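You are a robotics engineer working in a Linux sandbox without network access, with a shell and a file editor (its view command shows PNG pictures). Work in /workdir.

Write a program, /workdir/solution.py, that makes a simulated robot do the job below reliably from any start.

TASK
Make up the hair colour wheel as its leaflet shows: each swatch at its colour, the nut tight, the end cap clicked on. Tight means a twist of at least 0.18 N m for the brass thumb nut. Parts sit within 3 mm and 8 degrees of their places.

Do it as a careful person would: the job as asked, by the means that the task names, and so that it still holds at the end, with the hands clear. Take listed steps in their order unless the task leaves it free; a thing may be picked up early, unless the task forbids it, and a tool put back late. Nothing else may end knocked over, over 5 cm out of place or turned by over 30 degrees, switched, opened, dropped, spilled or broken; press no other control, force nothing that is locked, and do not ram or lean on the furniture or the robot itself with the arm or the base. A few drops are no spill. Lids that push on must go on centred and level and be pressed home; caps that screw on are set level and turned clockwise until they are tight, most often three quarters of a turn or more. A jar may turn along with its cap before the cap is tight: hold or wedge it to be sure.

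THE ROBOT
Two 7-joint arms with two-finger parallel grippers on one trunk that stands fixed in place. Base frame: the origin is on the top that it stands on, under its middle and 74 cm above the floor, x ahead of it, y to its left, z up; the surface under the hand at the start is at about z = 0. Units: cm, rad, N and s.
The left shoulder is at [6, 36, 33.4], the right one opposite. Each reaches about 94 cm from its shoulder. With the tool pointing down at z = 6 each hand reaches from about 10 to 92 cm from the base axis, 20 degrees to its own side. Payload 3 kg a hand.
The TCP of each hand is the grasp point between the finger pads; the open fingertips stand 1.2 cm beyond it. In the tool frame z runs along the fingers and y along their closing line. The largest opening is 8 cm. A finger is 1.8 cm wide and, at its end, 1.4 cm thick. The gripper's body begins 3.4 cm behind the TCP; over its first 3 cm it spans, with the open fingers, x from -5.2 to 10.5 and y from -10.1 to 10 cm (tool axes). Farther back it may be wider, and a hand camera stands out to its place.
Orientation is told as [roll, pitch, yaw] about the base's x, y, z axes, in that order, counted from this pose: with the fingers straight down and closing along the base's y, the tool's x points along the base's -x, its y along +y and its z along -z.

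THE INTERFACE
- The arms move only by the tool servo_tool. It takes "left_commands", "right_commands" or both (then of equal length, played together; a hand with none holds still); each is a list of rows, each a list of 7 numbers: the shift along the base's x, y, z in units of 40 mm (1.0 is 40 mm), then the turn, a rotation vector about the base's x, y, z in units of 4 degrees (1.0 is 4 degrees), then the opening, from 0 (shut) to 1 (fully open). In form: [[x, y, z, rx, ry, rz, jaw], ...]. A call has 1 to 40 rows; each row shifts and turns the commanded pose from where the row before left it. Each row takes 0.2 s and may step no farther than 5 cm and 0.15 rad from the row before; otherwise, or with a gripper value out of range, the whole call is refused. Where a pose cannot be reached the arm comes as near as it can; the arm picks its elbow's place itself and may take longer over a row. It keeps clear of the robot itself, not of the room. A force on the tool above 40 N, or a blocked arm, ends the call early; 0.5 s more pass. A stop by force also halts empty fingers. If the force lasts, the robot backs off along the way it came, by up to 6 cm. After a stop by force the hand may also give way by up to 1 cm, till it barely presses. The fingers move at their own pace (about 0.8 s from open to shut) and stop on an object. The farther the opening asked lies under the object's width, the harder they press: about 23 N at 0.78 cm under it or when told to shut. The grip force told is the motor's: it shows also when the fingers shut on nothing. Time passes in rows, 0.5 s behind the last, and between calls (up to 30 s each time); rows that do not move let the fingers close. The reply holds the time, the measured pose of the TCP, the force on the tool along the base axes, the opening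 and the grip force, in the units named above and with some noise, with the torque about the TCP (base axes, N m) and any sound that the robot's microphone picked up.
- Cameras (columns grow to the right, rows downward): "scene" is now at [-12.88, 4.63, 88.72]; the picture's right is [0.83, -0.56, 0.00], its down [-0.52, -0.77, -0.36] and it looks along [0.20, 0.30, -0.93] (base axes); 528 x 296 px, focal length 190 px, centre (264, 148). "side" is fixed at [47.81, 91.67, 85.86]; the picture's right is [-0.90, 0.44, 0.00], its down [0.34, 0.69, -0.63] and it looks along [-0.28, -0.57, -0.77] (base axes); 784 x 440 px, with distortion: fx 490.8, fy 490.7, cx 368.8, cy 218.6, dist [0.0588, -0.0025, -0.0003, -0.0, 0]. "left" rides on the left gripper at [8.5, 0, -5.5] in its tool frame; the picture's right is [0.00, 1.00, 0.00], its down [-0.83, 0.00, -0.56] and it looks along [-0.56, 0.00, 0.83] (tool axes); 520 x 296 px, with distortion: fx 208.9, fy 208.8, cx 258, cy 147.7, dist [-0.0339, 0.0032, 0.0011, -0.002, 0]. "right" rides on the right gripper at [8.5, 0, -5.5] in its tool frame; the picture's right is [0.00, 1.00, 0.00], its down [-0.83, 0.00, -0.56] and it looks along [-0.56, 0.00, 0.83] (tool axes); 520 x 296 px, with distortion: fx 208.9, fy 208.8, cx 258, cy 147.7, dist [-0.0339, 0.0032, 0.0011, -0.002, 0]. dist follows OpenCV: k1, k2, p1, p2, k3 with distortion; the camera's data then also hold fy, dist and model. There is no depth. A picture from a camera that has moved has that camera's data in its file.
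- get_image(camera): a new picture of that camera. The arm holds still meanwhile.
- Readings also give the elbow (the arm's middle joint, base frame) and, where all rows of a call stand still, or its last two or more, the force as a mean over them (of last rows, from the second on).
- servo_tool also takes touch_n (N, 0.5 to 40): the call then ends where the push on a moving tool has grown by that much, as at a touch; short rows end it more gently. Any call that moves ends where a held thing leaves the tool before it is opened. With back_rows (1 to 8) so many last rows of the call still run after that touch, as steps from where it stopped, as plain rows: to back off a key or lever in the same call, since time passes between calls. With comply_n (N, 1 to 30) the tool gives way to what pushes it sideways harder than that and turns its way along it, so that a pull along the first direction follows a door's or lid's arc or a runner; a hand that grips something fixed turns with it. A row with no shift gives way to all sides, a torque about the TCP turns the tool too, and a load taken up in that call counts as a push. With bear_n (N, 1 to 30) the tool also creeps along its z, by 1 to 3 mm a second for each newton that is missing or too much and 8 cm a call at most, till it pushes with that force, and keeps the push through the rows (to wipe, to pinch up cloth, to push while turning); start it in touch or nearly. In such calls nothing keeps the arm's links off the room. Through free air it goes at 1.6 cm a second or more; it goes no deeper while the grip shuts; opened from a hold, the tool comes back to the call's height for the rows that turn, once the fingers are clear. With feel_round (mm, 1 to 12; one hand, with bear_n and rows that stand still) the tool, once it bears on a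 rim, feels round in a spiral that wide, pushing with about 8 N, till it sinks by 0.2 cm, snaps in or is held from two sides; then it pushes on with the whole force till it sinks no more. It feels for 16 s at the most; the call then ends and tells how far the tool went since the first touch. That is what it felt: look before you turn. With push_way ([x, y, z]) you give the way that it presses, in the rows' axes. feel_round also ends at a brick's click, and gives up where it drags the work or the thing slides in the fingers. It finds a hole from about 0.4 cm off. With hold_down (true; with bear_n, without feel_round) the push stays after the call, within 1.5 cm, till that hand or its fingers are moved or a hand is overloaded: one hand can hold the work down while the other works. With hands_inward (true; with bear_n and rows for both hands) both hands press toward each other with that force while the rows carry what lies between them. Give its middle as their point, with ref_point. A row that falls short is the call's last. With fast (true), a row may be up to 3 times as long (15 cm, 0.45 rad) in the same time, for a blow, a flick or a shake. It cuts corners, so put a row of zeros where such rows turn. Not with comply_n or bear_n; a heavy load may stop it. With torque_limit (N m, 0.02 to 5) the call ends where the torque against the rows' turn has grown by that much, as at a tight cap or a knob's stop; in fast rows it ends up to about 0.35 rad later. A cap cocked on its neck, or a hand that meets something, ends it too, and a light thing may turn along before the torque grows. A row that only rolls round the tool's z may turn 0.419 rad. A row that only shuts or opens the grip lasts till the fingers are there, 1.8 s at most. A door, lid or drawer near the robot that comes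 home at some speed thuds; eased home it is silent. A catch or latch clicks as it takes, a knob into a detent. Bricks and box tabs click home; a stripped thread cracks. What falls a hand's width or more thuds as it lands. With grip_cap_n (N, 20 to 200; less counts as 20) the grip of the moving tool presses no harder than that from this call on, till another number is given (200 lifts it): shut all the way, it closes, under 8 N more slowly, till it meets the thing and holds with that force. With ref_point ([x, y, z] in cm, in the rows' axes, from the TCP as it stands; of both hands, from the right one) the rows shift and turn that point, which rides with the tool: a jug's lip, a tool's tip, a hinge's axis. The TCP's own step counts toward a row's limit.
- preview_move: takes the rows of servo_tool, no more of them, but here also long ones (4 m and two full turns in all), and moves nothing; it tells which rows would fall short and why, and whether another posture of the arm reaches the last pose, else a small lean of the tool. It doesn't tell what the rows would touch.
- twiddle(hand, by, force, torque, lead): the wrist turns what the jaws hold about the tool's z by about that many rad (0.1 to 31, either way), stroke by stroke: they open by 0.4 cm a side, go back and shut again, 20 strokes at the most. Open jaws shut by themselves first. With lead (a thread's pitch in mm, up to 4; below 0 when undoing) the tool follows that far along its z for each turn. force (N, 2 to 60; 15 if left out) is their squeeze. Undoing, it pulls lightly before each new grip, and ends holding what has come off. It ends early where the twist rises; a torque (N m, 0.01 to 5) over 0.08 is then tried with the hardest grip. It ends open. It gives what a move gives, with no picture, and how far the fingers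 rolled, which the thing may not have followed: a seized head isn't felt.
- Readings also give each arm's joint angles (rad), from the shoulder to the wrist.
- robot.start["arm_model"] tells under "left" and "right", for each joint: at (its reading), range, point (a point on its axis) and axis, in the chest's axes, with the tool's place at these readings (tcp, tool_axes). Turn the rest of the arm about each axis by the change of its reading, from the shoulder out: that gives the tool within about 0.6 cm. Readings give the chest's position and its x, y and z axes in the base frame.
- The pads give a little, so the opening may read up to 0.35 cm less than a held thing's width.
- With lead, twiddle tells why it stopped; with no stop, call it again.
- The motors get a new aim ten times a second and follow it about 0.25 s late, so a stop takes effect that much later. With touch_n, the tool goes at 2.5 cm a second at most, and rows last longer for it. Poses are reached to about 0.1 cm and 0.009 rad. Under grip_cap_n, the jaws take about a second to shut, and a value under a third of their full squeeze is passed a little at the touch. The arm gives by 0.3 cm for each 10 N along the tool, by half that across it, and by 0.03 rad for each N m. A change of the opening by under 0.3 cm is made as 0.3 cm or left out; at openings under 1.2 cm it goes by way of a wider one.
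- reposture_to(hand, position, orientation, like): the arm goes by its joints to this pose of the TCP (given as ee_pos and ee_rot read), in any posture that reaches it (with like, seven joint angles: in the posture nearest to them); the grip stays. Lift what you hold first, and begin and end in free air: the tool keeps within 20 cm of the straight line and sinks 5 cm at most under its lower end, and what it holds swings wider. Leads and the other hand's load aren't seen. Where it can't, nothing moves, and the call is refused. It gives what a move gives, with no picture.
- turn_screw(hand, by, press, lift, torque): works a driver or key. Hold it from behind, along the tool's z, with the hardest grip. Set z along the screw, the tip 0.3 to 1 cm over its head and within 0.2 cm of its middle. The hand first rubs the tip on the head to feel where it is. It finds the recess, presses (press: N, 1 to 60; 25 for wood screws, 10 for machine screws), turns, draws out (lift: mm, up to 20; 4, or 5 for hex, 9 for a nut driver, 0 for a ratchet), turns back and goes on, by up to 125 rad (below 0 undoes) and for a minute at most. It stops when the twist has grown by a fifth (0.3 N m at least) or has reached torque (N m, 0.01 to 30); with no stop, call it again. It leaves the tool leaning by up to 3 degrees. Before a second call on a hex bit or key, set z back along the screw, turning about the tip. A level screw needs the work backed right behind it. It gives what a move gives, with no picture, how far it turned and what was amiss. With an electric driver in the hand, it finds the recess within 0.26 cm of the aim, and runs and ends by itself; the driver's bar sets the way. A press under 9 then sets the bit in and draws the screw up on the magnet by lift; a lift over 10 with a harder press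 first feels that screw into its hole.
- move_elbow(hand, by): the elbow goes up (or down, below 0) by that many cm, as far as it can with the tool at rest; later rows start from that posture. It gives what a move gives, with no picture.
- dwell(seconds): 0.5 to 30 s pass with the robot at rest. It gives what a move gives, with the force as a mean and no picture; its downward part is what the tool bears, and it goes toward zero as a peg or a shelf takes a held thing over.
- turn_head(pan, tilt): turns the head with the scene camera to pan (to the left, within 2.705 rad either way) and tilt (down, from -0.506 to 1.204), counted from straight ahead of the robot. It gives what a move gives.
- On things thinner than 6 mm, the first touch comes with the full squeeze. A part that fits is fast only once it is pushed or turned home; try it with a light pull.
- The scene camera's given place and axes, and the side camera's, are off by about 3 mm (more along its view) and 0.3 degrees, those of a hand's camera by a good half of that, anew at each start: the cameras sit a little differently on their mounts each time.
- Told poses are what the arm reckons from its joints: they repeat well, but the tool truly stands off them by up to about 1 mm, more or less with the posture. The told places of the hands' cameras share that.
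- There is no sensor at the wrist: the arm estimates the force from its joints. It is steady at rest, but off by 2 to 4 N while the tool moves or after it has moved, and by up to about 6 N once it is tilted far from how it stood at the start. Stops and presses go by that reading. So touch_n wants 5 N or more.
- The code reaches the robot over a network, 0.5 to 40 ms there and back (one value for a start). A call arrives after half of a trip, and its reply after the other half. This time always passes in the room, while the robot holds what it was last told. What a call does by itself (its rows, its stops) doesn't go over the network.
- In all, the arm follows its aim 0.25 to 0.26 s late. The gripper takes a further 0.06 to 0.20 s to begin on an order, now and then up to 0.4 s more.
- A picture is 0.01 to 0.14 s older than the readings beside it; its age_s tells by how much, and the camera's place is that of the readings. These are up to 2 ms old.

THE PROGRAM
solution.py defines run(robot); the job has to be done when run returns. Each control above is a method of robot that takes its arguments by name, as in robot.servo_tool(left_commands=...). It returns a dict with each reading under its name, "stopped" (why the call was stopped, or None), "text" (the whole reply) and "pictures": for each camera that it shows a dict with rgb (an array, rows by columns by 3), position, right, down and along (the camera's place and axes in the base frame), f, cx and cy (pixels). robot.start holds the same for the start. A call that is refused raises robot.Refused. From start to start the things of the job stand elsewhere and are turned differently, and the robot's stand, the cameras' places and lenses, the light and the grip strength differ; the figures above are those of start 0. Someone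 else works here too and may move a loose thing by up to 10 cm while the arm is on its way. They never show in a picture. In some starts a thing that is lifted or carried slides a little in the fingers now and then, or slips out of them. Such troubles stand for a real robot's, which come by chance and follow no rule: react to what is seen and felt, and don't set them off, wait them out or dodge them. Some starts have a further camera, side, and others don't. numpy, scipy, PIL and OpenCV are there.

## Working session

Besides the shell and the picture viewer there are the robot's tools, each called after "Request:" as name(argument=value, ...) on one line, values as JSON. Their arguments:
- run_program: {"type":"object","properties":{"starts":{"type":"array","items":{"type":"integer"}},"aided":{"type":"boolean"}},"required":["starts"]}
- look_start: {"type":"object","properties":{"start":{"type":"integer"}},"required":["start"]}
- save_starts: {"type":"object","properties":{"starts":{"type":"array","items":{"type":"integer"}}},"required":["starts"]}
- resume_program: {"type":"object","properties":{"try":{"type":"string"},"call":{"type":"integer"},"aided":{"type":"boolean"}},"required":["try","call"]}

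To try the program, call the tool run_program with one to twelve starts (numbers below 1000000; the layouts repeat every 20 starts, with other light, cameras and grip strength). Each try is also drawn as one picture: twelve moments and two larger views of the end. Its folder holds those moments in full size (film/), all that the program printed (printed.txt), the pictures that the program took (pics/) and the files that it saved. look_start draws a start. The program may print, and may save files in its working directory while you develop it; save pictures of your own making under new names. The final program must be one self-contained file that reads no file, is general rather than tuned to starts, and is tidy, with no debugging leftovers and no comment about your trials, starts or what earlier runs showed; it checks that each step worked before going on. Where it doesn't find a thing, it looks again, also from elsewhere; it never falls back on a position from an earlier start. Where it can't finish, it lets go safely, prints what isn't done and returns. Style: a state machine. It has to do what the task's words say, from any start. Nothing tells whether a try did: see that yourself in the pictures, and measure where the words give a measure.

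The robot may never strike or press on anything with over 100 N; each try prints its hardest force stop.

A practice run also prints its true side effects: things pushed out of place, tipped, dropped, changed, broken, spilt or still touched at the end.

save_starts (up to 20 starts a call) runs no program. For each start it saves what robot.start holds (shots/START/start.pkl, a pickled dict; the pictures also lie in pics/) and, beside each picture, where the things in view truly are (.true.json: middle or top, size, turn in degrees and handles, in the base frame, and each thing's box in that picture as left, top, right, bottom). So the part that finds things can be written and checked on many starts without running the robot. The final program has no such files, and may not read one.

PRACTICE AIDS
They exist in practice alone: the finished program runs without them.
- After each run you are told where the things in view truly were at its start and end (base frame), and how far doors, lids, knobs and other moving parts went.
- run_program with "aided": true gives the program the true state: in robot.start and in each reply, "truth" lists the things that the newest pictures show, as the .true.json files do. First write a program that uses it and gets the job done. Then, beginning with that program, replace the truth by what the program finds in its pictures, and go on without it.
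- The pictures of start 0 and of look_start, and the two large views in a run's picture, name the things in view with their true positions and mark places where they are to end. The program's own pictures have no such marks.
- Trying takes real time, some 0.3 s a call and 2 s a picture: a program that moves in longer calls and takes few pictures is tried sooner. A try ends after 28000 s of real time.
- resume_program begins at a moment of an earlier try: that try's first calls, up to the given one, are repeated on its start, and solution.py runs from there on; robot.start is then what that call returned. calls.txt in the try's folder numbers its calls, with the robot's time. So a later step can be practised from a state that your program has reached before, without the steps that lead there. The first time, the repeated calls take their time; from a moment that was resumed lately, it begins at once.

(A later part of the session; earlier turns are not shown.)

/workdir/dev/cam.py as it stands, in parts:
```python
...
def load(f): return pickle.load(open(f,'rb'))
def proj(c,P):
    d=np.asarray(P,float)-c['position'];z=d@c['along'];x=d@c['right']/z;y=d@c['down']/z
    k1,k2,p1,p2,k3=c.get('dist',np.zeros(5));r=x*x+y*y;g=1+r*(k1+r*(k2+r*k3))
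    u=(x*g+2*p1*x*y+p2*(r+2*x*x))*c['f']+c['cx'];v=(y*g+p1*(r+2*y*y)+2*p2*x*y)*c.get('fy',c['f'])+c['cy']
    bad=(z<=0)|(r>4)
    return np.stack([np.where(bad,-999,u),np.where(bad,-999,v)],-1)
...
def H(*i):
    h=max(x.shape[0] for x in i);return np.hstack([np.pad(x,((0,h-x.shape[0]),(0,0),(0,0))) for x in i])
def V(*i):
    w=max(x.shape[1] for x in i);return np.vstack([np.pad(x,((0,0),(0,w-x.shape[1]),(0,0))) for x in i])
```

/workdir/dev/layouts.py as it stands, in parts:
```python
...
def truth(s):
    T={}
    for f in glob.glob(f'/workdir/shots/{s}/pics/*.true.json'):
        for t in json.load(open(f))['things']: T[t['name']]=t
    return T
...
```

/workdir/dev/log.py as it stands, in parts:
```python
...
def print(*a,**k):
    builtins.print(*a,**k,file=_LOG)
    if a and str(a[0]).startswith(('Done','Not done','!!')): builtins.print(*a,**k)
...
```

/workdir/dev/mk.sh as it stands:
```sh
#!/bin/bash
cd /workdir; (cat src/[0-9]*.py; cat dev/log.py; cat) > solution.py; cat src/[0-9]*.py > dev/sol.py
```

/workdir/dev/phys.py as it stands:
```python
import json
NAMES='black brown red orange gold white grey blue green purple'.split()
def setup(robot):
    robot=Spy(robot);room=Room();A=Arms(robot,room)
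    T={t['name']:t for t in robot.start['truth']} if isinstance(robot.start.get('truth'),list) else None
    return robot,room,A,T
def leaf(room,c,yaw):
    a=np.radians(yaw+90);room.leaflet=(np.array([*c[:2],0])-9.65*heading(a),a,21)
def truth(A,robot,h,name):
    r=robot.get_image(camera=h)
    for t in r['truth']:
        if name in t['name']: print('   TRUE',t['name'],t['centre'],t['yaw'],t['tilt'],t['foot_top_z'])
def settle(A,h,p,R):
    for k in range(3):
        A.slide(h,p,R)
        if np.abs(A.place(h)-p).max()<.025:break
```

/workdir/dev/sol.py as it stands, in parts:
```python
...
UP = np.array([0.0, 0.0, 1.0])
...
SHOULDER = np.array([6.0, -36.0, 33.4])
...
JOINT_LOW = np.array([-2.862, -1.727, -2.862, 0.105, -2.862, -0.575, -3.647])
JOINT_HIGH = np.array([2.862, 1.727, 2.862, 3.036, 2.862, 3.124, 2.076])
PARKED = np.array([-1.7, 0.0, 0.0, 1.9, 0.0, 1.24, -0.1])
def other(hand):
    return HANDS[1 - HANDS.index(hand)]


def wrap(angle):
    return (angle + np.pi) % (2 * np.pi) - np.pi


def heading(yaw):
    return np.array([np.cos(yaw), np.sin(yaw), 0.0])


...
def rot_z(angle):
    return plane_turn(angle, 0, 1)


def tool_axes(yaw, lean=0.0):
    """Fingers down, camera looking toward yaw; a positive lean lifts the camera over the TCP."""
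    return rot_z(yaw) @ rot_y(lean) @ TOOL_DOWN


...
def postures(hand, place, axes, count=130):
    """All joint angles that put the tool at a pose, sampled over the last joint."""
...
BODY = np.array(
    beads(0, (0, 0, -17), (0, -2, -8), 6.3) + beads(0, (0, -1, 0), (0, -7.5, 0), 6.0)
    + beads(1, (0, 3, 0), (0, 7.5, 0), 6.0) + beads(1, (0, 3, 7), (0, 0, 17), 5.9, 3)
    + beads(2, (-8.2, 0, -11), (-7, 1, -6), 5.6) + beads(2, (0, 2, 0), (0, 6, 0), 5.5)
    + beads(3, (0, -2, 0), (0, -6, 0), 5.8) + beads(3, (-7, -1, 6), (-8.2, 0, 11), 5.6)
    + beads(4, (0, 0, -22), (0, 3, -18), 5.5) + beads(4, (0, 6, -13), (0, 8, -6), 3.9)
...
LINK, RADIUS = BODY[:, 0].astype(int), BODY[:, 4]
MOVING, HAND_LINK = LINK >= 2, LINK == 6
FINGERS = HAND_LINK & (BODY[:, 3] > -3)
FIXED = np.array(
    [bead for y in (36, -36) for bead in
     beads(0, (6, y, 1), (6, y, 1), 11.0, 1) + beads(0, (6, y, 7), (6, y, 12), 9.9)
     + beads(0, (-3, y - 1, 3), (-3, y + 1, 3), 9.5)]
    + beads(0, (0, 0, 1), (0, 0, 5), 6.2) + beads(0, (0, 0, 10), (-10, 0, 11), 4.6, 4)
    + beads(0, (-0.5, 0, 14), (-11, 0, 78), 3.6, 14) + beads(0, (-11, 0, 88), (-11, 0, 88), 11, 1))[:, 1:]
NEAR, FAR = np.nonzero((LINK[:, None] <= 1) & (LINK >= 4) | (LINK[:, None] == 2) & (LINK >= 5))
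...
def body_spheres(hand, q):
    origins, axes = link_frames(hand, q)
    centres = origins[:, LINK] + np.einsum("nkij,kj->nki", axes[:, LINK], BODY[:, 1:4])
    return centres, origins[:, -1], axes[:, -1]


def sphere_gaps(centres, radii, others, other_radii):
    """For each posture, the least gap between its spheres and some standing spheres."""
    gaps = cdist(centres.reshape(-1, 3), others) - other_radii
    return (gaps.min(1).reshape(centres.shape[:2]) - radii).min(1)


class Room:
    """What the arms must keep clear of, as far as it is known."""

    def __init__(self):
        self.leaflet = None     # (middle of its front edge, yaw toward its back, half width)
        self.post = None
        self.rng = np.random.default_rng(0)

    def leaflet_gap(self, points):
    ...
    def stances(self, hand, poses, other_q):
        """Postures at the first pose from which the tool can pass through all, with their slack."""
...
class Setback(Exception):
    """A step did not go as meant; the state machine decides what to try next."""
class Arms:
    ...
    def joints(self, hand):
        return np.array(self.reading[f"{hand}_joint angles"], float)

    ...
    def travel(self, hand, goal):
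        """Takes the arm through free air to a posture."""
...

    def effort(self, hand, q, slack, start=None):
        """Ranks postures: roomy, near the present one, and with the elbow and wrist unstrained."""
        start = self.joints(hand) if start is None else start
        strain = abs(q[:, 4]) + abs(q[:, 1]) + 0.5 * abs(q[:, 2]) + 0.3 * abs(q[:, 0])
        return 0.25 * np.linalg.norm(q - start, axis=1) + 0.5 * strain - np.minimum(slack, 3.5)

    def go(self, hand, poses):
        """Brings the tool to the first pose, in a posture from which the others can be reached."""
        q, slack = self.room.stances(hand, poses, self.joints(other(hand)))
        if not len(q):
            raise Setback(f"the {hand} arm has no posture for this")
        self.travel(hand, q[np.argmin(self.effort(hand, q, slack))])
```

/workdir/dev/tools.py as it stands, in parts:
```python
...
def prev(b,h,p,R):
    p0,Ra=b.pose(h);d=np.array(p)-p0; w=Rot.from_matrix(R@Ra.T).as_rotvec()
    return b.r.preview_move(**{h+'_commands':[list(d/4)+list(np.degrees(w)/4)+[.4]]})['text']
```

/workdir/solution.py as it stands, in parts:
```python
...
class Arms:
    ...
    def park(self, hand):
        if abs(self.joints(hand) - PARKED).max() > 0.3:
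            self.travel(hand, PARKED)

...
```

```bash
cd /workdir; cat > src/00_head.py <<'E'
"""Makes up the hair colour wheel as its leaflet shows."""

from typing import NamedTuple

import cv2
import numpy as np
from scipy import ndimage
from scipy.spatial.distance import cdist
from scipy.spatial.transform import Rotation

E
cat > src/20_kit.py <<'E'


# --------------------------------------------------------------------------------------
# The kit (cm)
# --------------------------------------------------------------------------------------

COLOURS = ("black", "brown", "red", "orange", "gold", "white", "grey", "blue", "green", "purple")
POCKET_STEP = -2 * np.pi / len(COLOURS)     # the pockets follow each other clockwise
WHEEL_RADIUS, PLATE_TOP, POST_TOP, POCKET_RADIUS = 12.8, 1.6, 7.2, 5.4


class Pose(NamedTuple):
    """Where a thing stands: the middle of its foot (a swatch: of its head's) and its heading."""
    place: np.ndarray
    yaw: float = 0.0

    def carry(self, points):
        return self.place + np.asarray(points, float) @ rot_z(self.yaw).T


class Part(NamedTuple):
    name: str
    width: float        # where the fingers take it
    height: float
    radius: float       # of its footprint
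    grip_foot: float    # how far the fingertips stay above its foot
    seat: float         # the height of its foot once it is fitted

    @property
    def is_swatch(self):
        return self.name in COLOURS

    def footprint(self, pose):
        """Circles (x, y, radius) that cover it."""
        circles = np.array([(-0.45, 0.9), (0.45, 0.9), (1.8, 0.8), (3.2, 1.1), (4.5, 1.3)]
                           if self.is_swatch else [(0, self.radius)])
        return np.column_stack([pose.carry(circles[:, :1] * [1, 0, 0])[:, :2], circles[:, 1]])

    def home(self, wheel):
        if not self.is_swatch:
            return Pose(wheel.place + self.seat * UP)
        yaw = wheel.yaw + POCKET_STEP * COLOURS.index(self.name)
        return Pose(wheel.place + POCKET_RADIUS * heading(yaw) + self.seat * UP, yaw)


SLEEVE = Part("sleeve", 2.2, 1.6, 1.1, 0.5, 1.6)
SWATCHES = tuple(Part(colour, 1.5, 1.6, 1.3, 0.6, 1.6) for colour in COLOURS)
DISC = Part("disc", 3.4, 1.6, 5.0, 0.6, 3.2)
NUT = Part("nut", 2.7, 1.4, 1.4, 0.3, 4.8)
CAP = Part("cap", 1.7, 1.7, 0.85, 0.3, 6.3)
PARTS = (SLEEVE, *SWATCHES, DISC, NUT, CAP)     # in the leaflet's order


class Scene:
    """Where the wheel and the parts were last seen."""

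    def __init__(self):
        self.wheel = None
        self.loose = {}
        self.fitted = []

    def clutter(self, without):
        """Circles that cover the wheel and the loose parts but one."""
        return np.vstack([[(*self.wheel.place[:2], WHEEL_RADIUS)]] + [
            part.footprint(pose) for part, pose in self.loose.items() if part != without])
E
cat > src/30_plan.py <<'E'


# --------------------------------------------------------------------------------------
# Choosing grasps
# --------------------------------------------------------------------------------------

FINGER_REACH, FINGER_WIDTH, FINGER_THICKNESS = 1.2, 1.8, 1.4
HOVER = 7.0
ALL_YAWS = np.radians(np.arange(0, 360, 20))
# Headings and leans of the tool at which the hand clears the post as it sets a swatch in.
POCKET_HOLDS = np.radians([(180, 0), (180, -10), (180, -18), (0, 0), (0, 10), (0, 20), (0, 30),
                           (0, -10), (0, -18)])


class Grasp(NamedTuple):
    hand: str
    turn: float         # the tool's heading, counted from the held part's
    lean: float = 0.0
    skew: float = 0.0   # by how much the closing fingers turn a swatch
    deep: bool = False  # too low on the part to fit it; good for moving it on the table

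    def tool(self, part, pose):
        """The tool's place and axes when the held part stands at a pose."""
        foot = 0.25 if self.deep and part != DISC else part.grip_foot
        height = foot + FINGER_REACH * np.cos(self.lean) + FINGER_WIDTH / 2 * abs(np.sin(self.lean))
        ahead = 0.4 if part.is_swatch and not self.deep else 0.0
        return pose.carry([ahead, 0, height]), tool_axes(pose.yaw + self.turn, self.lean)

    def table_path(self, part, pose, skewed=True):
        """Hover and hold for taking a part off the table or, not skewed, for setting it down."""
        place, axes = self.tool(part, Pose(pose.place, pose.yaw + self.skew * skewed))
        return [(place - HOVER * axes[:, 2], axes), (place, axes)]

    def wheel_path(self, part, pose):
        """Hover and hold for fitting a part."""
        place, axes = self.tool(part, pose)
        return [(place + max(POST_TOP + 1.2 - part.seat, 4.0) * UP, axes), (place, axes)]

    def opening(self, part):
        return part.width / np.cos(self.skew) + FINGER_WIDTH * abs(np.tan(self.skew)) + 1.0


class Plan(NamedTuple):
    grasp: Grasp
    spin: float = 0.0       # the heading at which a round part goes on the post
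    stage: Pose = None      # if given, the part is only moved to this spot, to be taken anew


class Planner:
    """Finds a grasp that fits a part, or else one that brings it to a better spot."""

    def __init__(self, room, scene):
        self.room, self.scene = room, scene
        self.failed = []

    def cost(self, hand, path):
        """How cramped and strained the arm is along a path; infinite if it cannot follow it."""
        if any(hand == bad_hand and np.linalg.norm(path[-1][0] - place) < 1
               and np.linalg.norm(path[-1][1] - axes) < 0.2 for bad_hand, place, axes in self.failed):
            return np.inf
        q, slack = self.room.stances(hand, path, PARKED)
        return strain(q, slack).min() if len(q) else np.inf

    def finger_room(self, part, pose, grasp):
        """The least gap between the open fingers and the other things on the table."""
        place, axes = grasp.table_path(part, pose)[-1]
        inner = grasp.opening(part) / 2
        corners = np.array([(x, side * y, z) for x in (-FINGER_WIDTH / 2, FINGER_WIDTH / 2)
                            for side in (-1, 1) for y in (inner, inner + FINGER_THICKNESS)
                            for z in (0, FINGER_REACH)])
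        clutter = self.scene.clutter(part)
        return (cdist((place + corners @ axes.T)[:, :2], clutter[:, :2]) - clutter[:, 2]).min()

    def pick_cost(self, part, pose, grasp):
        crowding = 0 if pose.place[2] > 1 else max(0.5 - self.finger_room(part, pose, grasp), 0)
        return (self.cost(grasp.hand, grasp.table_path(part, pose)) + 6 * crowding
                + 2 * abs(grasp.lean) + 2 * abs(grasp.skew))

    def fittings(self, part):
        """The ways of holding a part in which it can be fitted: (cost, grasps, spin)."""
        home = part.home(self.scene.wheel)
        found = []
        for hand in HANDS:
            if part.is_swatch:
                for turn, lean in POCKET_HOLDS:
                    grasp = Grasp(hand, turn, lean)
                    found.append((self.cost(hand, grasp.wheel_path(part, home)), [grasp], 0.0))
            else:
                cost, yaw = min((self.cost(hand, Grasp(hand, yaw).wheel_path(part, home)), yaw)
                                for yaw in ALL_YAWS)
                found.append((cost, [Grasp(hand, turn) for turn in ALL_YAWS], yaw))
        return sorted((entry for entry in found if np.isfinite(entry[0])), key=lambda entry: entry[0])

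    def direct(self, part, pose, fittings, busy_hand):
        options = [(cost + self.pick_cost(part, pose, grasp) + 0.7 * (grasp.hand != busy_hand),
                    Plan(grasp, yaw - grasp.turn))
                   for cost, grasps, yaw in fittings for grasp in grasps]
        return min(options, key=lambda option: option[0])

    def fetching_grasps(self, part, pose):
        leans = np.radians([0, 15, 25, 35, -15])
        if part.is_swatch:
            grasps = [Grasp(hand, turn, lean, skew, True) for hand in HANDS for turn in (0, np.pi)
                      for lean in leans for skew in np.radians([0, -20, 20, -40, 40])]
        else:
            grasps = [Grasp(hand, turn, lean, 0.0, True)
                      for hand in HANDS for turn in ALL_YAWS for lean in leans]
        options = [(self.pick_cost(part, pose, grasp), grasp) for grasp in grasps]
        return sorted(option for option in options if np.isfinite(option[0]))

    def free_spots(self, part, near):
        """Spots on the table with room for a part at any heading and for the fingers round it."""
        wheel = self.scene.wheel.place
        spots = np.array([(x, y, 0.0) for x in np.arange(20, 62, 3.0)
                          for y in wheel[1] + np.arange(-48, 49, 3.0)])
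        clutter = self.scene.clutter(part)
        room = (cdist(spots[:, :2], clutter[:, :2]) - clutter[:, 2]).min(1)
        room = np.minimum(room, self.room.leaflet_gap(spots) - 2)
        pedestals = np.linalg.norm(abs(spots[:, :2]) - abs(SHOULDER[:2]), axis=1)
        cost = np.linalg.norm(spots - near, axis=1) + 3 * np.maximum(30 - pedestals, 0)
        usable = room > (6.0 if part.is_swatch or part == DISC else 4.5)
        return spots[usable][np.argsort(cost[usable])]

    def staging(self, part, grasp, fittings, near):
        """A spot at which a held part can be set down and then be taken for fitting."""
        best = (np.inf, None)
        for tried, spot in enumerate(self.free_spots(part, near)[:90:3]):
            round_cost = None if part.is_swatch else self.direct(part, Pose(spot), fittings, grasp.hand)[0]
            for yaw in ALL_YAWS[::2]:
                pose = Pose(spot, yaw)
                cost = self.cost(grasp.hand, grasp.table_path(part, pose, skewed=False))
                if cost < best[0]:
                    cost += round_cost or self.direct(part, pose, fittings[:3], grasp.hand)[0]
                    best = min(best, (cost, pose), key=lambda option: option[0])
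            if best[0] < fittings[0][0] + 3 + 0.5 * tried:
                break
        return best[1]

    def plan(self, part, busy_hand):
        pose = self.scene.loose[part]
        fittings = self.fittings(part)
        if not fittings:
            raise Setback("neither arm reaches its place on the wheel")
        cost, plan = self.direct(part, pose, fittings, busy_hand)
        if cost < fittings[0][0] + 5 and pose.place[2] < 1:
            return plan
        for fetch_cost, grasp in self.fetching_grasps(part, pose)[:3]:
            if cost < fittings[0][0] + fetch_cost + 2.5 and pose.place[2] < 1:
                break
            stage = self.staging(part, grasp, fittings, (pose.place + self.scene.wheel.place) / 2)
            if stage is not None:
                return Plan(grasp, stage=stage)
        if np.isfinite(cost):
            return plan
        raise Setback("neither arm reaches it")
E
python3 - <<'E'
s=open('/workdir/src/10_motion.py').read()
old=s[s.index("    def effort("):s.index("    def go(")]
s=s.replace(old,"")
s=s.replace("""        self.travel(hand, q[np.argmin(self.effort(hand, q, slack))])""","""        way = np.linalg.norm(q - self.joints(hand), axis=1)
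        self.travel(hand, q[np.argmin(strain(q, slack) + 0.25 * way)])""")
s=s.replace('''class Room:''','''def strain(q, slack):
    """Ranks postures: roomy ones with the shoulder and the wrist at ease come out lowest."""
    twist = abs(q[:, [0, 1, 2, 4]]) @ [0.1, 0.3, 0.15, 0.4]
    return twist + 0.5 * np.maximum(3.5 - slack, 0) + 2.5 * np.maximum(1.5 - slack, 0)


class Room:''')
open('/workdir/src/10_motion.py','w').write(s)
E
cat > dev/plan_t.py <<'E'
from sol import *
from layouts import truth
import sys,time
def tname(n): return {'sleeve':'spacer sleeve','disc':'clamp disc','nut':'brass thumb nut','cap':'pink end cap'}.get(n,n+' hair swatch')
def tpose(part,t):
    a=np.radians(t['yaw']+90);p=np.array([*t['centre'][:2],t['foot_top_z'][0]])
    return Pose(p-2.2*heading(a),a) if part.is_swatch else Pose(p)
def world(s):
    T=truth(s);room=Room();sc=Scene();W=T['colour wheel base'];sc.wheel=Pose(np.array([*W['centre'][:2],0]),np.radians(W['yaw']+90));room.post=sc.wheel.place
    L=T.get('wheel leaflet',{'centre':[53,40],'yaw':-90});a=np.radians(L['yaw']+90);room.leaflet=(np.array([*L['centre'][:2],0])-9.65*heading(a),a,21)
    for p in PARTS: sc.loose[p]=tpose(p,T[tname(p.name)])
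    return room,sc
if __name__=='__main__':
  for s in map(int,sys.argv[1:]):
    room,sc=world(s);P=Planner(room,sc);h='left';out=[];t0=time.time()
    for p in PARTS:
        for k in range(3):
            try: pl=P.plan(p,h)
            except Setback as e: out.append(f'!!{p.name} {sc.loose[p].place[:2].round()} {e}');break
            g=pl.grasp;h=g.hand;pose=sc.loose[p];fr=P.finger_room(p,pose,g)
            s1=room.stances(h,g.table_path(p,pose),PARKED)[1].max()
            if pl.stage is not None:
                out.append(f'F:{p.name}/{h[0]} L{np.degrees(g.lean):.0f} k{np.degrees(g.skew):.0f} s{s1:.1f} f{fr:.1f}');sc.loose[p]=pl.stage
            else:
                hm=p.home(sc.wheel);s2=room.stances(h,g.wheel_path(p,hm if p.is_swatch else Pose(hm.place,pl.spin)),PARKED)[1].max()
                if min(s1,s2)<1.5 or fr<.3 or abs(g.lean)>.01: out.append(f'{p.name}/{h[0]} L{np.degrees(g.lean):.0f} s{s1:.1f},{s2:.1f} f{fr:.1f}')
                break
        del sc.loose[p]
    print(s,f'{time.time()-t0:.0f}s',' | '.join(out),flush=True)
E
echo | dev/mk.sh; cd dev; export OMP_NUM_THREADS=1; timeout 560 python3 plan_t.py 0 1 2 3 4 5 6 7 8 9 > /tmp/a.txt 2>&1 & timeout 560 python3 plan_t.py 10 11 12 13 14 15 16 17 18 19 > /tmp/b.txt 2>&1; wait; cat /tmp/a.txt /tmp/b.txt
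```

```text
0 11s F:sleeve/l L15 k0 s2.7 f0.9 | black/r L20 s2.2,6.5 f1.1 | brown/l L20 s4.5,5.9 f5.3 | F:orange/l L-15 k0 s2.3 f5.0 | gold/r L-18 s1.4,0.9 f2.7 | white/l L-10 s4.3,1.5 f10.6 | grey/l L-10 s5.3,2.2 f5.2 | blue/l L-18 s2.5,0.5 f7.9 | green/l L-10 s2.7,3.3 f3.8 | purple/l L-18 s2.2,3.3 f12.7 | nut/r L0 s1.0,2.1 f12.9
1 10s black/r L-18 s1.3,4.0 f8.3 | F:orange/l L-15 k0 s1.6 f4.0 | F:gold/l L-15 k20 s2.1 f6.2 | grey/l L10 s3.7,6.0 f5.8 | purple/l L20 s4.8,5.6 f6.0
2 5s !!sleeve [28. 86.] neither arm reaches its place on the wheel | black/l L-10 s3.2,3.0 f3.4 | brown/l L-10 s5.3,5.8 f1.5 | red/l L-10 s5.3,2.0 f1.8 | !!orange [-1. 51.] neither arm reaches its place on the wheel | F:gold/r L-15 k0 s2.2 f7.1 | gold/l L-18 s2.5,1.0 f6.7 | white/l L-18 s2.5,1.0 f7.4 | !!grey [ 3. 21.] neither arm reaches its place on the wheel | blue/l L10 s5.6,2.2 f11.4 | purple/l L20 s3.3,5.1 f6.9 | !!disc [36. -1.] neither arm reaches its place on the wheel | nut/l L0 s3.5,1.1 f26.1 | cap/l L0 s5.8,1.0 f20.5
3 9s F:black/l L-15 k40 s2.0 f7.4 | orange/l L-18 s1.0,5.7 f8.7 | gold/l L-18 s2.5,5.7 f8.3 | white/l L20 s1.5,8.0 f8.2 | purple/r L10 s5.0,9.2 f5.2 | F:nut/r L-15 k0 s2.7 f28.9
4 6s black/l L20 s0.9,6.9 f12.3 | brown/l L30 s2.8,6.0 f3.5 | red/l L20 s3.6,5.7 f9.5 | !!orange [15. 43.] neither arm reaches it | gold/l L-10 s2.5,3.0 f3.8 | white/l L-10 s5.3,1.7 f6.0 | grey/r L-10 s5.3,3.2 f1.8 | blue/l L-10 s5.3,3.2 f14.1 | purple/l L20 s3.8,7.4 f3.8
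5 5s !!sleeve [ 4. 48.] neither arm reaches it | black/l L20 s4.8,7.6 f3.7 | red/r L-10 s1.7,7.5 f11.2 | orange/l L30 s2.8,1.7 f5.7 | gold/l L-10 s5.3,2.4 f3.3 | white/l L-10 s5.3,2.3 f8.5 | grey/l L-10 s4.0,2.6 f4.4 | blue/l L-10 s5.3,1.4 f5.8 | purple/l L20 s4.8,5.8 f3.6
6 11s !!sleeve [14. 46.] neither arm reaches it | brown/r L-10 s2.7,5.3 f4.4 | F:red/r L0 k20 s1.2 f5.0 | !!orange [18. 36.] neither arm reaches it | white/l L-10 s3.1,1.6 f5.6 | F:blue/l L-15 k40 s2.3 f6.8 | blue/r L-10 s4.8,5.8 f3.9 | green/l L-10 s3.7,3.5 f4.3 | F:nut/l L-15 k0 s1.2 f28.2
7 6s black/l L10 s6.5,7.2 f6.1 | red/l L10 s6.5,6.4 f3.5 | orange/l L-10 s3.3,4.4 f3.8 | white/l L-10 s5.3,1.7 f4.0 | grey/r L-18 s1.3,5.7 f11.1 | blue/l L20 s4.8,3.0 f8.3 | disc/l L0 s1.1,3.9 f18.5
8 9s black/l L-18 s2.4,5.7 f3.1 | gold/r L-10 s2.5,7.4 f5.2 | white/r L-10 s4.9,4.9 f6.1 | green/r L-10 s1.7,7.2 f21.1 | F:cap/r L-15 k0 s2.0 f25.1
9 11s F:sleeve/r L-15 k0 s1.2 f9.3 | black/r L-10 s3.0,4.4 f2.6 | red/r L-10 s3.3,3.2 f6.4 | F:gold/r L-15 k-40 s0.2 f6.4 | white/l L20 s4.8,8.0 f4.7 | F:grey/l L35 k40 s0.9 f6.8 | nut/r L0 s1.1,4.3 f28.2
10 10s F:black/l L-15 k40 s2.2 f8.2 | F:red/r L25 k-20 s2.2 f9.6 | gold/l L-18 s1.9,3.3 f1.3 | white/r L-18 s0.8,5.7 f2.8 | F:nut/r L-15 k0 s2.3 f30.9
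11 7s black/l L10 s6.5,6.0 f3.4 | brown/l L10 s4.4,4.8 f6.4 | !!orange [13. 46.] neither arm reaches it | gold/r L-10 s5.3,2.8 f3.6 | F:white/l L0 k0 s3.0 f8.7 | white/l L-10 s4.1,2.1 f3.4 | grey/l L-10 s3.3,0.9 f8.8 | blue/l L10 s6.3,3.3 f10.2 | green/l L30 s2.8,5.6 f1.8
12 9s brown/l L20 s4.8,8.0 f4.4 | red/l L10 s6.5,6.4 f6.8 | orange/l L30 s2.8,5.1 f3.0 | white/l L-10 s5.3,1.7 f13.5 | grey/r L-10 s4.6,6.2 f8.1 | F:blue/l L-15 k-40 s0.2 f13.1
13 8s sleeve/l L0 s0.4,9.4 f10.3 | black/l L-10 s5.3,8.5 f4.1 | gold/r L-18 s1.4,5.7 f8.2 | grey/l L-18 s1.9,5.7 f10.2 | F:nut/r L-15 k0 s0.9 f28.6
14 9s F:orange/l L-15 k20 s1.2 f5.9 | orange/r L-18 s2.5,5.7 f5.5 | F:gold/r L-15 k-20 s2.9 f4.2 | gold/r L-10 s5.3,5.4 f4.2 | blue/l L-18 s0.1,3.7 f17.3 | green/l L-10 s4.9,5.5 f15.5 | purple/l L10 s6.5,6.1 f4.5
15 7s gold/l L-10 s5.3,8.5 f3.3 | white/l L-18 s1.4,5.7 f1.2 | blue/l L-10 s1.9,8.5 f9.3 | !!nut [ 18. -34.] neither arm reaches it
16 7s !!sleeve [16. 27.] neither arm reaches it | black/l L-10 s1.9,4.0 f3.5 | gold/r L-10 s5.3,5.1 f3.1 | white/r L-18 s2.0,5.7 f3.8 | blue/l L-10 s3.3,7.7 f8.7
17 11s F:sleeve/r L-15 k0 s2.9 f11.8 | !!black [ 18. -42.] neither arm reaches it | red/r L20 s4.8,4.7 f2.1 | gold/r L-10 s3.5,1.5 f2.8 | blue/l L10 s4.4,9.7 f7.8 | F:nut/r L-15 k0 s2.6 f26.2
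18 11s black/l L-10 s3.2,4.1 f4.8 | red/l L-10 s2.2,8.5 f3.8 | !!gold [ 18. -40.] neither arm reaches it | F:white/r L35 k-40 s0.1 f8.8 | F:blue/r L0 k-40 s2.3 f1.4 | purple/r L-10 s5.3,8.5 f2.7 | F:cap/r L-15 k0 s1.0 f18.7
19 8s F:sleeve/l L-15 k0 s2.5 f8.1 | black/l L20 s1.8,6.5 f3.9 | brown/l L10 s6.5,7.2 f3.2 | orange/l L-10 s5.3,3.4 f5.4 | gold/l L-10 s5.3,3.5 f3.2 | white/l L10 s6.5,2.3 f2.5 | !!grey [13. 25.] neither arm reaches it | blue/l L-10 s5.3,4.2 f3.2 | green/l L-10 s5.3,4.3 f4.5 | purple/l L-10 s5.3,5.2 f9.9
```

```bash
cd /workdir/dev; cat > t.py <<'E'
from plan_t import *
import itertools
def parts_of(room,hand,q):
    C,tcp,axes=body_spheres(hand,q);C=C[0]
    G=cdist(C[MOVING],FIXED[:,:3])-FIXED[:,3]-RADIUS[MOVING][:,None];i,j=np.unravel_index(G.argmin(),G.shape)
    s=(np.linalg.norm(C[NEAR]-C[FAR],axis=1)-RADIUS[NEAR]-RADIUS[FAR]).min()-1.6
    O=cdist(C[MOVING],body_spheres(other(hand),PARKED)[0][0])-RADIUS-RADIUS[MOVING][:,None]-2.2
    return f'fix{G.min():.1f}@{BODY[MOVING][i][:4].round(0).tolist()}/{j} self{s:.1f} oth{O.min():.1f} low{(C[:,2]-RADIUS)[HAND_LINK&~FINGERS].min():.1f} lim{25*np.minimum(q-JOINT_LOW,JOINT_HIGH-q).min():.1f}'
for s,n in ((4,'orange'),(5,'sleeve'),(6,'sleeve'),(6,'orange'),(11,'orange'),(15,'nut'),(16,'sleeve'),(17,'black'),(18,'gold'),(19,'grey'),(9,'gold'),(12,'blue'),(18,'white')):
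    room,sc=world(s);p=[p for p in PARTS if p.name==n][0];pose=sc.loose[p];res=[]
    ped=np.array([6,36*np.sign(pose.place[1]),0]);d=pose.place-ped;az=np.arctan2(d[1],d[0])
    for h in HANDS:
      for yaw in np.radians(np.arange(0,360,15)):
        for lean in np.radians([-18,0,15,25,35,45]):
            R=tool_axes(yaw,lean);P=pose.place+1.7*UP;Q=postures(h,P,R,60)
            if len(Q):
                sl=room.slack(h,Q,PARKED);k=sl.argmax();res.append((sl[k],h,round(np.degrees(wrap(yaw-az))),round(np.degrees(lean)),Q[k]))
    res.sort(key=lambda r:-r[0]);print(s,n,pose.place[:2].round(1),'r',np.linalg.norm(d).round(1),'hair-az',np.degrees(wrap(pose.yaw-az)).round())
    for r in res[:2]: print('   ',round(r[0],1),r[1:4],parts_of(room,r[1],r[4]))
E
timeout 500 python3 t.py
```

```text
4 orange [14.5 43.2] r 11.1 hair-az 64.0
    -1.9 ('left', -145, -18) fix-1.9@[6.0, -4.0, 0.0, -6.0]/1 self2.0 oth66.0 low2.9 lim3.5
    -2.0 ('left', 140, -18) fix-2.0@[6.0, 0.0, 2.0, 0.0]/0 self1.9 oth58.5 low2.9 lim4.7
5 sleeve [ 4.2 48.1] r 12.2 hair-az -98.0
    -0.9 ('left', 142, -18) fix-0.9@[6.0, 0.0, 2.0, 0.0]/0 self2.2 oth67.2 low2.9 lim3.0
    -1.1 ('left', 157, -18) fix-1.1@[6.0, -4.0, 0.0, -6.0]/1 self2.9 oth67.6 low2.9 lim3.6
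6 sleeve [14.2 45.9] r 12.9 hair-az -50.0
    -0.2 ('left', 145, -18) fix-0.2@[6.0, -4.0, 0.0, -6.0]/1 self3.7 oth63.9 low2.9 lim5.7
    -0.5 ('left', -155, -18) fix-0.5@[6.0, -4.0, 0.0, -6.0]/1 self3.6 oth65.6 low2.9 lim4.3
6 orange [17.7 36.2] r 11.7 hair-az 95.0
    -1.4 ('left', 149, -18) fix-1.4@[6.0, -4.0, 0.0, -6.0]/1 self2.7 oth46.5 low2.9 lim4.8
    -1.4 ('right', 149, -18) fix-1.4@[6.0, -4.0, 0.0, -6.0]/1 self21.3 oth1.5 low2.9 lim12.9
11 orange [12.6 45.8] r 11.9 hair-az 14.0
    -1.2 ('left', -146, -18) fix-1.2@[6.0, -4.0, 0.0, -6.0]/1 self2.8 oth66.9 low2.9 lim0.0
    -1.4 ('left', 139, -18) fix-1.4@[6.0, 0.0, 8.0, -6.0]/1 self2.6 oth62.0 low2.9 lim2.8
15 nut [ 18.2 -34.2] r 12.3 hair-az -8.0
    -0.7 ('left', -143, -18) fix-0.7@[6.0, 0.0, -2.0, 0.0]/5 self20.4 oth2.6 low2.9 lim1.3
    -0.7 ('right', -143, -18) fix-0.7@[6.0, 0.0, -2.0, 0.0]/5 self-0.6 oth42.0 low2.9 lim2.8
16 sleeve [16.1 27.2] r 13.4 hair-az 41.0
    0.3 ('right', 146, -18) fix0.3@[6.0, -4.0, 0.0, -6.0]/1 self17.6 oth3.6 low2.9 lim17.5
    0.3 ('left', 146, -18) fix0.3@[6.0, -4.0, 0.0, -6.0]/1 self4.2 oth29.6 low2.9 lim1.8
17 black [ 17.6 -41.9] r 13.0 hair-az 103.0
    -0.1 ('right', 147, -18) fix-0.1@[6.0, -4.0, 0.0, -6.0]/6 self3.8 oth64.0 low2.9 lim4.7
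    -0.3 ('right', -153, -18) fix-0.3@[6.0, -4.0, 0.0, -6.0]/6 self3.7 oth60.8 low2.9 lim5.6
18 gold [ 18.5 -40.5] r 13.2 hair-az 58.0
    0.1 ('left', -145, -18) fix0.1@[6.0, -4.0, 0.0, -6.0]/6 self22.1 oth1.7 low2.9 lim13.3
    0.1 ('right', -145, -18) fix0.1@[6.0, -4.0, 0.0, -6.0]/6 self4.0 oth54.6 low2.9 lim5.7
19 grey [12.9 24.7] r 13.2 hair-az 92.0
    0.0 ('right', 149, -18) fix0.0@[6.0, -4.0, 0.0, -6.0]/1 self17.5 oth3.4 low2.9 lim3.8
    0.0 ('left', 149, -18) fix0.0@[6.0, -4.0, 0.0, -6.0]/1 self4.0 oth31.2 low2.9 lim6.4
9 gold [ 17.3 -44.4] r 14.1 hair-az 80.0
    0.9 ('right', -143, -18) fix0.9@[6.0, 0.0, -8.0, -6.0]/6 self1.8 oth56.8 low2.9 lim4.5
    0.7 ('right', 157, -18) fix0.7@[6.0, -4.0, 0.0, -6.0]/6 self4.6 oth69.2 low2.9 lim5.2
12 blue [12.7 47.7] r 13.5 hair-az -104.0
    0.3 ('left', 150, -18) fix0.3@[6.0, -4.0, 0.0, -6.0]/1 self4.2 oth62.8 low2.9 lim5.8
    0.3 ('left', -150, -18) fix0.3@[6.0, -4.0, 0.0, -6.0]/1 self4.2 oth66.2 low2.9 lim3.2
18 white [ 1.8 20.7] r 15.9 hair-az 102.0
    1.9 ('left', -150, -18) fix2.6@[6.0, -4.0, 0.0, -6.0]/1 self3.9 oth29.9 low2.9 lim5.1
    1.9 ('left', -165, -18) fix2.1@[6.0, 9.0, 0.0, -6.0]/11 self2.2 oth29.7 low2.9 lim2.1
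```

```bash
cd /workdir; (cat dev/phys.py; cat <<'E'
import re
def run(robot):
    robot,room,A,T=setup(robot)
    leaf(room,[59.5,-8.7],-90)
    A.park('right');A.park('left');out=[]
    ped=np.array([6,36,0.]);first=True
    for h,azs in (('left',(0,45,90,-45,-70)),('right',(0,-45))):
      A.park(other(h))
      for az in np.radians(azs):
       for inside in (0,1):
        p0=ped+21*heading(az)+9*UP;R0=tool_axes(az+np.pi*(1-inside),np.radians(35 if inside else -20))
        try: A.go(h,[(p0,R0)])
        except Setback as e: print('skip',h,az,inside,e);continue
        for lean in ((35,45,52) if inside else (-15,-22,-28)):
            line=[]
            for off in (-45,-30,-15,0,15,30,45):
                R=tool_axes(az+np.pi*(1-inside)+np.radians(off),np.radians(lean));p=ped+17.5*heading(az)+1.8*UP
                rows=[np.r_[(p-A.place(h))/4,np.degrees(Rotation.from_matrix(R@A.axes(h).T).as_rotvec())/4,.4].tolist()]+[np.r_[-heading(az)*.25/4,0,0,0,.4].tolist()]*36
                t=robot._r.preview_move(**{h+'_commands':rows})['text']
                out.append((h,az,inside,lean,off,t,A.joints(h)))
    pickle.dump(out,open('prev.pkl','wb'))
E
) | dev/mk.sh; python3 -c "import ast;ast.parse(open('/workdir/solution.py').read())"
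```

```text
(no output)
```

Request:
run_program(starts=[8])

```text
start 8: the program ran to its end; ended at 117 s after 362 calls; force stops 0; side effects: none; picture: runs/022_start8/film.png
truly, at the start (base frame, cm): colour wheel base middle [27.0, -7.5, 3.6], turned -89.0 degrees; black hair swatch middle [21.2, -24.8, 0.8], turned -97.0 degrees; brown hair swatch middle [39.7, 9.3, 0.8], turned 74.0 degrees; red hair swatch middle [42.5, -27.9, 0.8], turned -108.0 degrees; orange hair swatch middle [26.0, 9.1, 0.8], turned 97.0 degrees; gold hair swatch middle [23.9, -37.5, 0.8], turned -125.0 degrees; white hair swatch middle [31.1, 29.9, 0.8], turned -34.0 degrees; grey hair swatch middle [2.4, -14.0, 0.8], turned 47.0 degrees; blue hair swatch middle [17.0, 18.3, 0.8], turned -118.0 degrees; green hair swatch middle [46.6, 19.4, 0.8], turned 139.0 degrees; purple hair swatch middle [32.1, -30.6, 0.8], turned 141.0 degrees; spacer sleeve middle [31.7, 16.3, 0.8], turned -106.0 degrees; clamp disc middle [51.9, -41.4, 0.8], turned -118.0 degrees; brass thumb nut middle [31.1, -40.9, 0.7], turned -157.0 degrees; pink end cap middle [21.2, 32.4, 0.9], turned 60.0 degrees; wheel leaflet middle [59.5, -8.7, 13.3], turned -90.0 degrees
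truly, at the end (base frame, cm): colour wheel base middle [27.0, -7.5, 3.6], turned -89.0 degrees; black hair swatch middle [21.2, -24.8, 0.8], turned -97.0 degrees; brown hair swatch middle [39.7, 9.3, 0.8], turned 74.0 degrees; red hair swatch middle [42.5, -27.9, 0.8], turned -108.0 degrees; orange hair swatch middle [26.0, 9.1, 0.8], turned 97.0 degrees; gold hair swatch middle [23.9, -37.5, 0.8], turned -125.0 degrees; white hair swatch middle [31.1, 29.9, 0.8], turned -34.0 degrees; grey hair swatch middle [2.4, -14.0, 0.8], turned 47.0 degrees; blue hair swatch middle [17.0, 18.3, 0.8], turned -118.0 degrees; green hair swatch middle [46.6, 19.4, 0.8], turned 139.0 degrees; purple hair swatch middle [32.1, -30.6, 0.8], turned 141.0 degrees; spacer sleeve middle [31.7, 16.3, 0.8], turned -106.0 degrees; clamp disc middle [51.9, -41.4, 0.8], turned -118.0 degrees; brass thumb nut middle [31.1, -40.9, 0.7], turned -157.0 degrees; pink end cap middle [21.2, 32.4, 0.9], turned 60.0 degrees
```

```bash
cd /workdir; grep skip runs/022*/log.txt; python3 -c "
import pickle,glob
o=pickle.load(open(glob.glob('runs/022*/prev.pkl')[0],'rb'))
print(len(o))
for k in (3,10,24): print(o[k][:5],o[k][5][:900]);print()"
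```

```text
skip left -0.7853981633974483 0 the left arm was stopped on its way: None
273
('left', np.float64(0.0), 0, -15, 0) left hand would fall short: row 1, 2, 3, 4, 5, 6, 7, 8, 9, 10, 11, 12, 13, 14, 15, 16, 17, 18, 19, 20, 21, 22, 23, 24, 25, 26, 27, 28, 29, 30, 31, 32, 33, 34, 35, 36, 37 (row 1: the arm would meet the robot's body; short by 8.0 cm and 0.105 rad; no clear posture reaches the last pose from here)

('left', np.float64(0.0), 0, -22, 0) left hand would fall short: row 1, 2, 3, 4, 5, 6, 7, 8, 9, 10, 11, 12, 13, 14, 15, 16, 17, 18, 19, 20, 21, 22, 23, 24, 25, 26, 27, 28, 29, 30, 31, 32, 33, 34, 35, 36, 37 (row 1: the arm would meet the robot's body; short by 8.0 cm and 0.035 rad; no clear posture reaches the last pose from here)

('left', np.float64(0.0), 1, 35, 0) left hand would fall short: row 12, 13, 14, 15, 16, 17, 18, 19, 20, 21, 22, 23, 24, 25, 26, 27, 28, 29, 30, 31, 32, 33, 34, 35, 36, 37 (row 12: the arm would meet the robot's body; short by 0.4 cm and 0.0 rad; no clear posture reaches the last pose from here)
```

```bash
cd /workdir/dev; cat > t.py <<'E'
from plan_t import *
import pickle,glob,re
o=pickle.load(open(glob.glob('../runs/022*/prev.pkl')[0],'rb'));room=Room();room.leaflet=(np.array([50,-8.7,0]),0,21);ped=np.array([6,36,0.])
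for i in range(0,len(o),7):
    line=[]
    for h,az,inside,lean,off,t,q in o[i:i+7]:
        m=re.search(r'row (\d+)',t);k=int(m.group(1)) if m else 38
        r=17.5-(k-2)*.25
        R=tool_axes(az+np.pi*(1-inside)+np.radians(off),np.radians(lean))
        Q=postures(h,ped+r*heading(az)+1.8*UP,R,60)
        if len(Q) and k>1:
            C=body_spheres(h,Q[:1])[0];f=sphere_gaps(C[:,HAND_LINK],RADIUS[HAND_LINK],FIXED[:,:3],FIXED[:,3])[0]
        line.append(f'{r:5.2f}({f:4.1f})' if k>1 else '    -      ')
    print(h[0],f'{np.degrees(az):4.0f}',inside,f'{lean:3d}',' '.join(line))
E
python3 t.py; grep -v preview ../runs/022*/log.txt | sed 's/ F\[[^]]*\] T\[[^]]*\] g[0-9.]*//' | sed "s/it found no way.*//" | grep -B4 skip
```

```text
l    0 0 -15     -           -           -           -           -           -           -      
l    0 0 -22     -           -           -           -           -           -           -      
l    0 0 -28     -           -           -           -           -           -           -      
l    0 1  35 14.00(-0.2) 14.75(-0.3) 15.00(-0.5) 15.00(-0.7) 15.00(-0.5) 15.00(-0.0) 14.25( 0.0)
l    0 1  45 13.25(-0.1) 13.25(-0.3) 13.50(-0.2) 13.25(-0.6) 13.50(-0.2) 13.50(-0.0) 13.00(-0.3)
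l    0 1  52 13.00(-0.3) 12.25(-0.6) 12.25(-0.2) 12.00(-0.5) 12.25(-0.2) 12.25(-0.6) 12.50(-0.8)
l   45 0 -15     -           -           -           -           -           -           -      
l   45 0 -22     -           -           -           -           -           -           -      
l   45 0 -28     -           -           -           -           -           -           -      
l   45 1  35 13.25(-1.0) 14.25(-0.8) 14.50(-1.0) 14.50(-1.2) 14.50(-1.0) 14.50(-0.5) 13.75(-0.5)
l   45 1  45 13.00(-0.3) 12.75(-0.8) 13.00(-0.7) 12.75(-1.1) 13.00(-0.7) 13.00(-0.5) 12.75(-0.5)
l   45 1  52 12.75(-0.5) 11.75(-1.1) 11.75(-0.7) 11.50(-1.0) 11.75(-0.7) 11.75(-1.1) 11.75(-1.5)
l   90 0 -15     -           -           -           -           -           -           -      
l   90 0 -22     -           -           -           -           -           -           -      
l   90 0 -28     -           -           -           -           -           -           -      
l   90 1  35 12.75(-1.4) 13.50(-1.5) 14.00(-1.5) 13.75(-2.0) 14.00(-1.5) 13.75(-1.3) 15.25(-0.3)
l   90 1  45 12.25(-1.0) 12.25(-1.2) 12.25(-1.5) 12.00(-1.8) 12.25(-1.5) 12.50(-1.0) 14.75(-0.4)
l   90 1  52 12.00(-1.3) 11.25(-1.6) 11.00(-1.4) 10.75(-1.7) 11.00(-1.4) 12.00(-0.8) 14.50(-0.5)
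l  -45 1  35 14.25( 0.0) 15.25( 0.2) 15.50(-0.0) 15.25(-0.5) 15.50(-0.0) 15.25( 0.2) 14.50( 0.3)
l  -45 1  45 13.50( 0.2) 13.75( 0.2) 13.75( 0.0) 13.75(-0.1) 13.75( 0.0) 13.75( 0.2) 13.50( 0.2)
l  -45 1  52 13.25(-0.1) 12.75(-0.1) 12.75( 0.3) 12.50( 0.0) 12.75( 0.3) 12.75(-0.1) 13.00(-0.3)
l  -70 0 -15     -           -           -           -           -           -           -      
l  -70 0 -22     -           -           -           -           -           -           -      
l  -70 0 -28     -           -           -           -           -           -           -      
l  -70 1  35 14.25( 0.0) 15.25( 0.2) 15.50(-0.0) 15.25(-0.5) 15.50(-0.0) 15.00(-0.0) 14.25( 0.0)
l  -70 1  45 13.50( 0.2) 13.75( 0.2) 13.75( 0.0) 13.50(-0.3) 13.75( 0.0) 13.75( 0.2) 13.50( 0.2)
l  -70 1  52     -       12.50(-0.3) 12.50( 0.1) 12.25(-0.2) 12.50( 0.1) 12.50(-0.3) 13.25(-0.1)
r    0 0 -15 15.25( 0.4) 14.00( 0.5) 14.25( 0.4) 13.75(-0.2) 14.00( 0.2) 15.00( 1.5)     -      
r    0 0 -22 14.75( 0.7) 13.50( 0.6) 13.50( 0.5) 13.00(-0.1) 13.25( 0.3) 16.00( 3.1)     -      
r    0 0 -28 14.25( 0.8) 13.00( 0.2) 12.75( 0.4) 12.50( 0.2) 12.75( 0.4)     -           -      
r    0 1  35 13.75(-0.5) 14.75(-0.3) 15.25(-0.3) 15.00(-0.7)     -           -           -      
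r    0 1  45 13.25(-0.1) 13.50(-0.0) 13.50(-0.2) 13.25(-0.6)     -           -           -      
r    0 1  52 13.00(-0.3) 12.25(-0.6) 12.25(-0.2)     -           -           -           -      
r  -45 0 -15 15.25( 0.4) 14.50( 1.0) 14.50( 0.7) 14.25( 0.3) 14.50( 0.7) 14.50( 1.0) 15.25( 0.4)
r  -45 0 -22 14.75( 0.7) 14.00( 1.1) 13.75( 0.8) 13.50( 0.4) 13.75( 0.8) 14.00( 1.1) 14.50( 0.5)
r  -45 0 -28 14.25( 0.8) 13.25( 0.4) 13.25( 0.9) 13.00( 0.7) 13.25( 0.9) 13.25( 0.4) 14.00( 0.6)
r  -45 1  35 14.25( 0.0) 15.25( 0.2) 15.50(-0.0) 15.50(-0.2) 15.50(-0.0) 15.25( 0.2) 14.50( 0.3)
r  -45 1  45 13.50( 0.2) 13.75( 0.2) 14.00( 0.3) 13.75(-0.1) 14.00( 0.3) 13.75( 0.2) 13.50( 0.2)
r  -45 1  52 13.25(-0.1) 12.75(-0.1) 12.75( 0.3) 12.50( 0.0) 12.75( 0.3) 12.75(-0.1) 13.25(-0.1)
  #59 reposture_to REFUSED 
  #60 t62.7 servo l  p[31.98,24.08,10.03] r[-0.427,-0.175,2.663] q[-1.2,1.1,1.6,2.8,-1.4,1.6,-2.0] 
  #61 reposture_to REFUSED 
  #62 t63.5 servo l  p[31.98,24.06,10.03] r[-0.429,-0.174,2.664] q[-1.2,1.1,1.6,2.8,-1.4,1.6,-2.0] left hand out of reach,approached as far as the arm can: row 1 (row 1: the arm would meet the robot's body; short by 1.9 cm and 0.087 rad)
skip left -0.7853981633974483 0 the left arm was stopped on its way: None
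```

```bash
cd /workdir/dev; cat > t.py <<'E'
from sol import *
from cam import *
ims=[]
for s,cam in ((8,'side'),(3,'side'),(10,'side'),(16,'side')):
    d=load(f'../shots/{s}/start.pkl');c=d['pictures'][cam];im=c['rgb'][:,:,::-1].copy()
    for h in HANDS:
        C=body_spheres(h,np.array(d[h+'_joint angles']))[0][0]
        for p,r,l in zip(C,RADIUS,LINK):
            if l in(4,2,3,0,1):
                z=(p-c['position'])@c['along'];u=proj(c,p);cv2.circle(im,tuple(u.astype(int)),int(r*c['f']/z),{4:(0,0,255),2:(0,255,0),3:(255,0,0),0:(0,255,255),1:(255,0,255)}[l],1)
    ims.append(im)
cv2.imwrite('a.png',V(H(*ims[:2]),H(*ims[2:])))
E
python3 t.py
```

```text
(no output)
```

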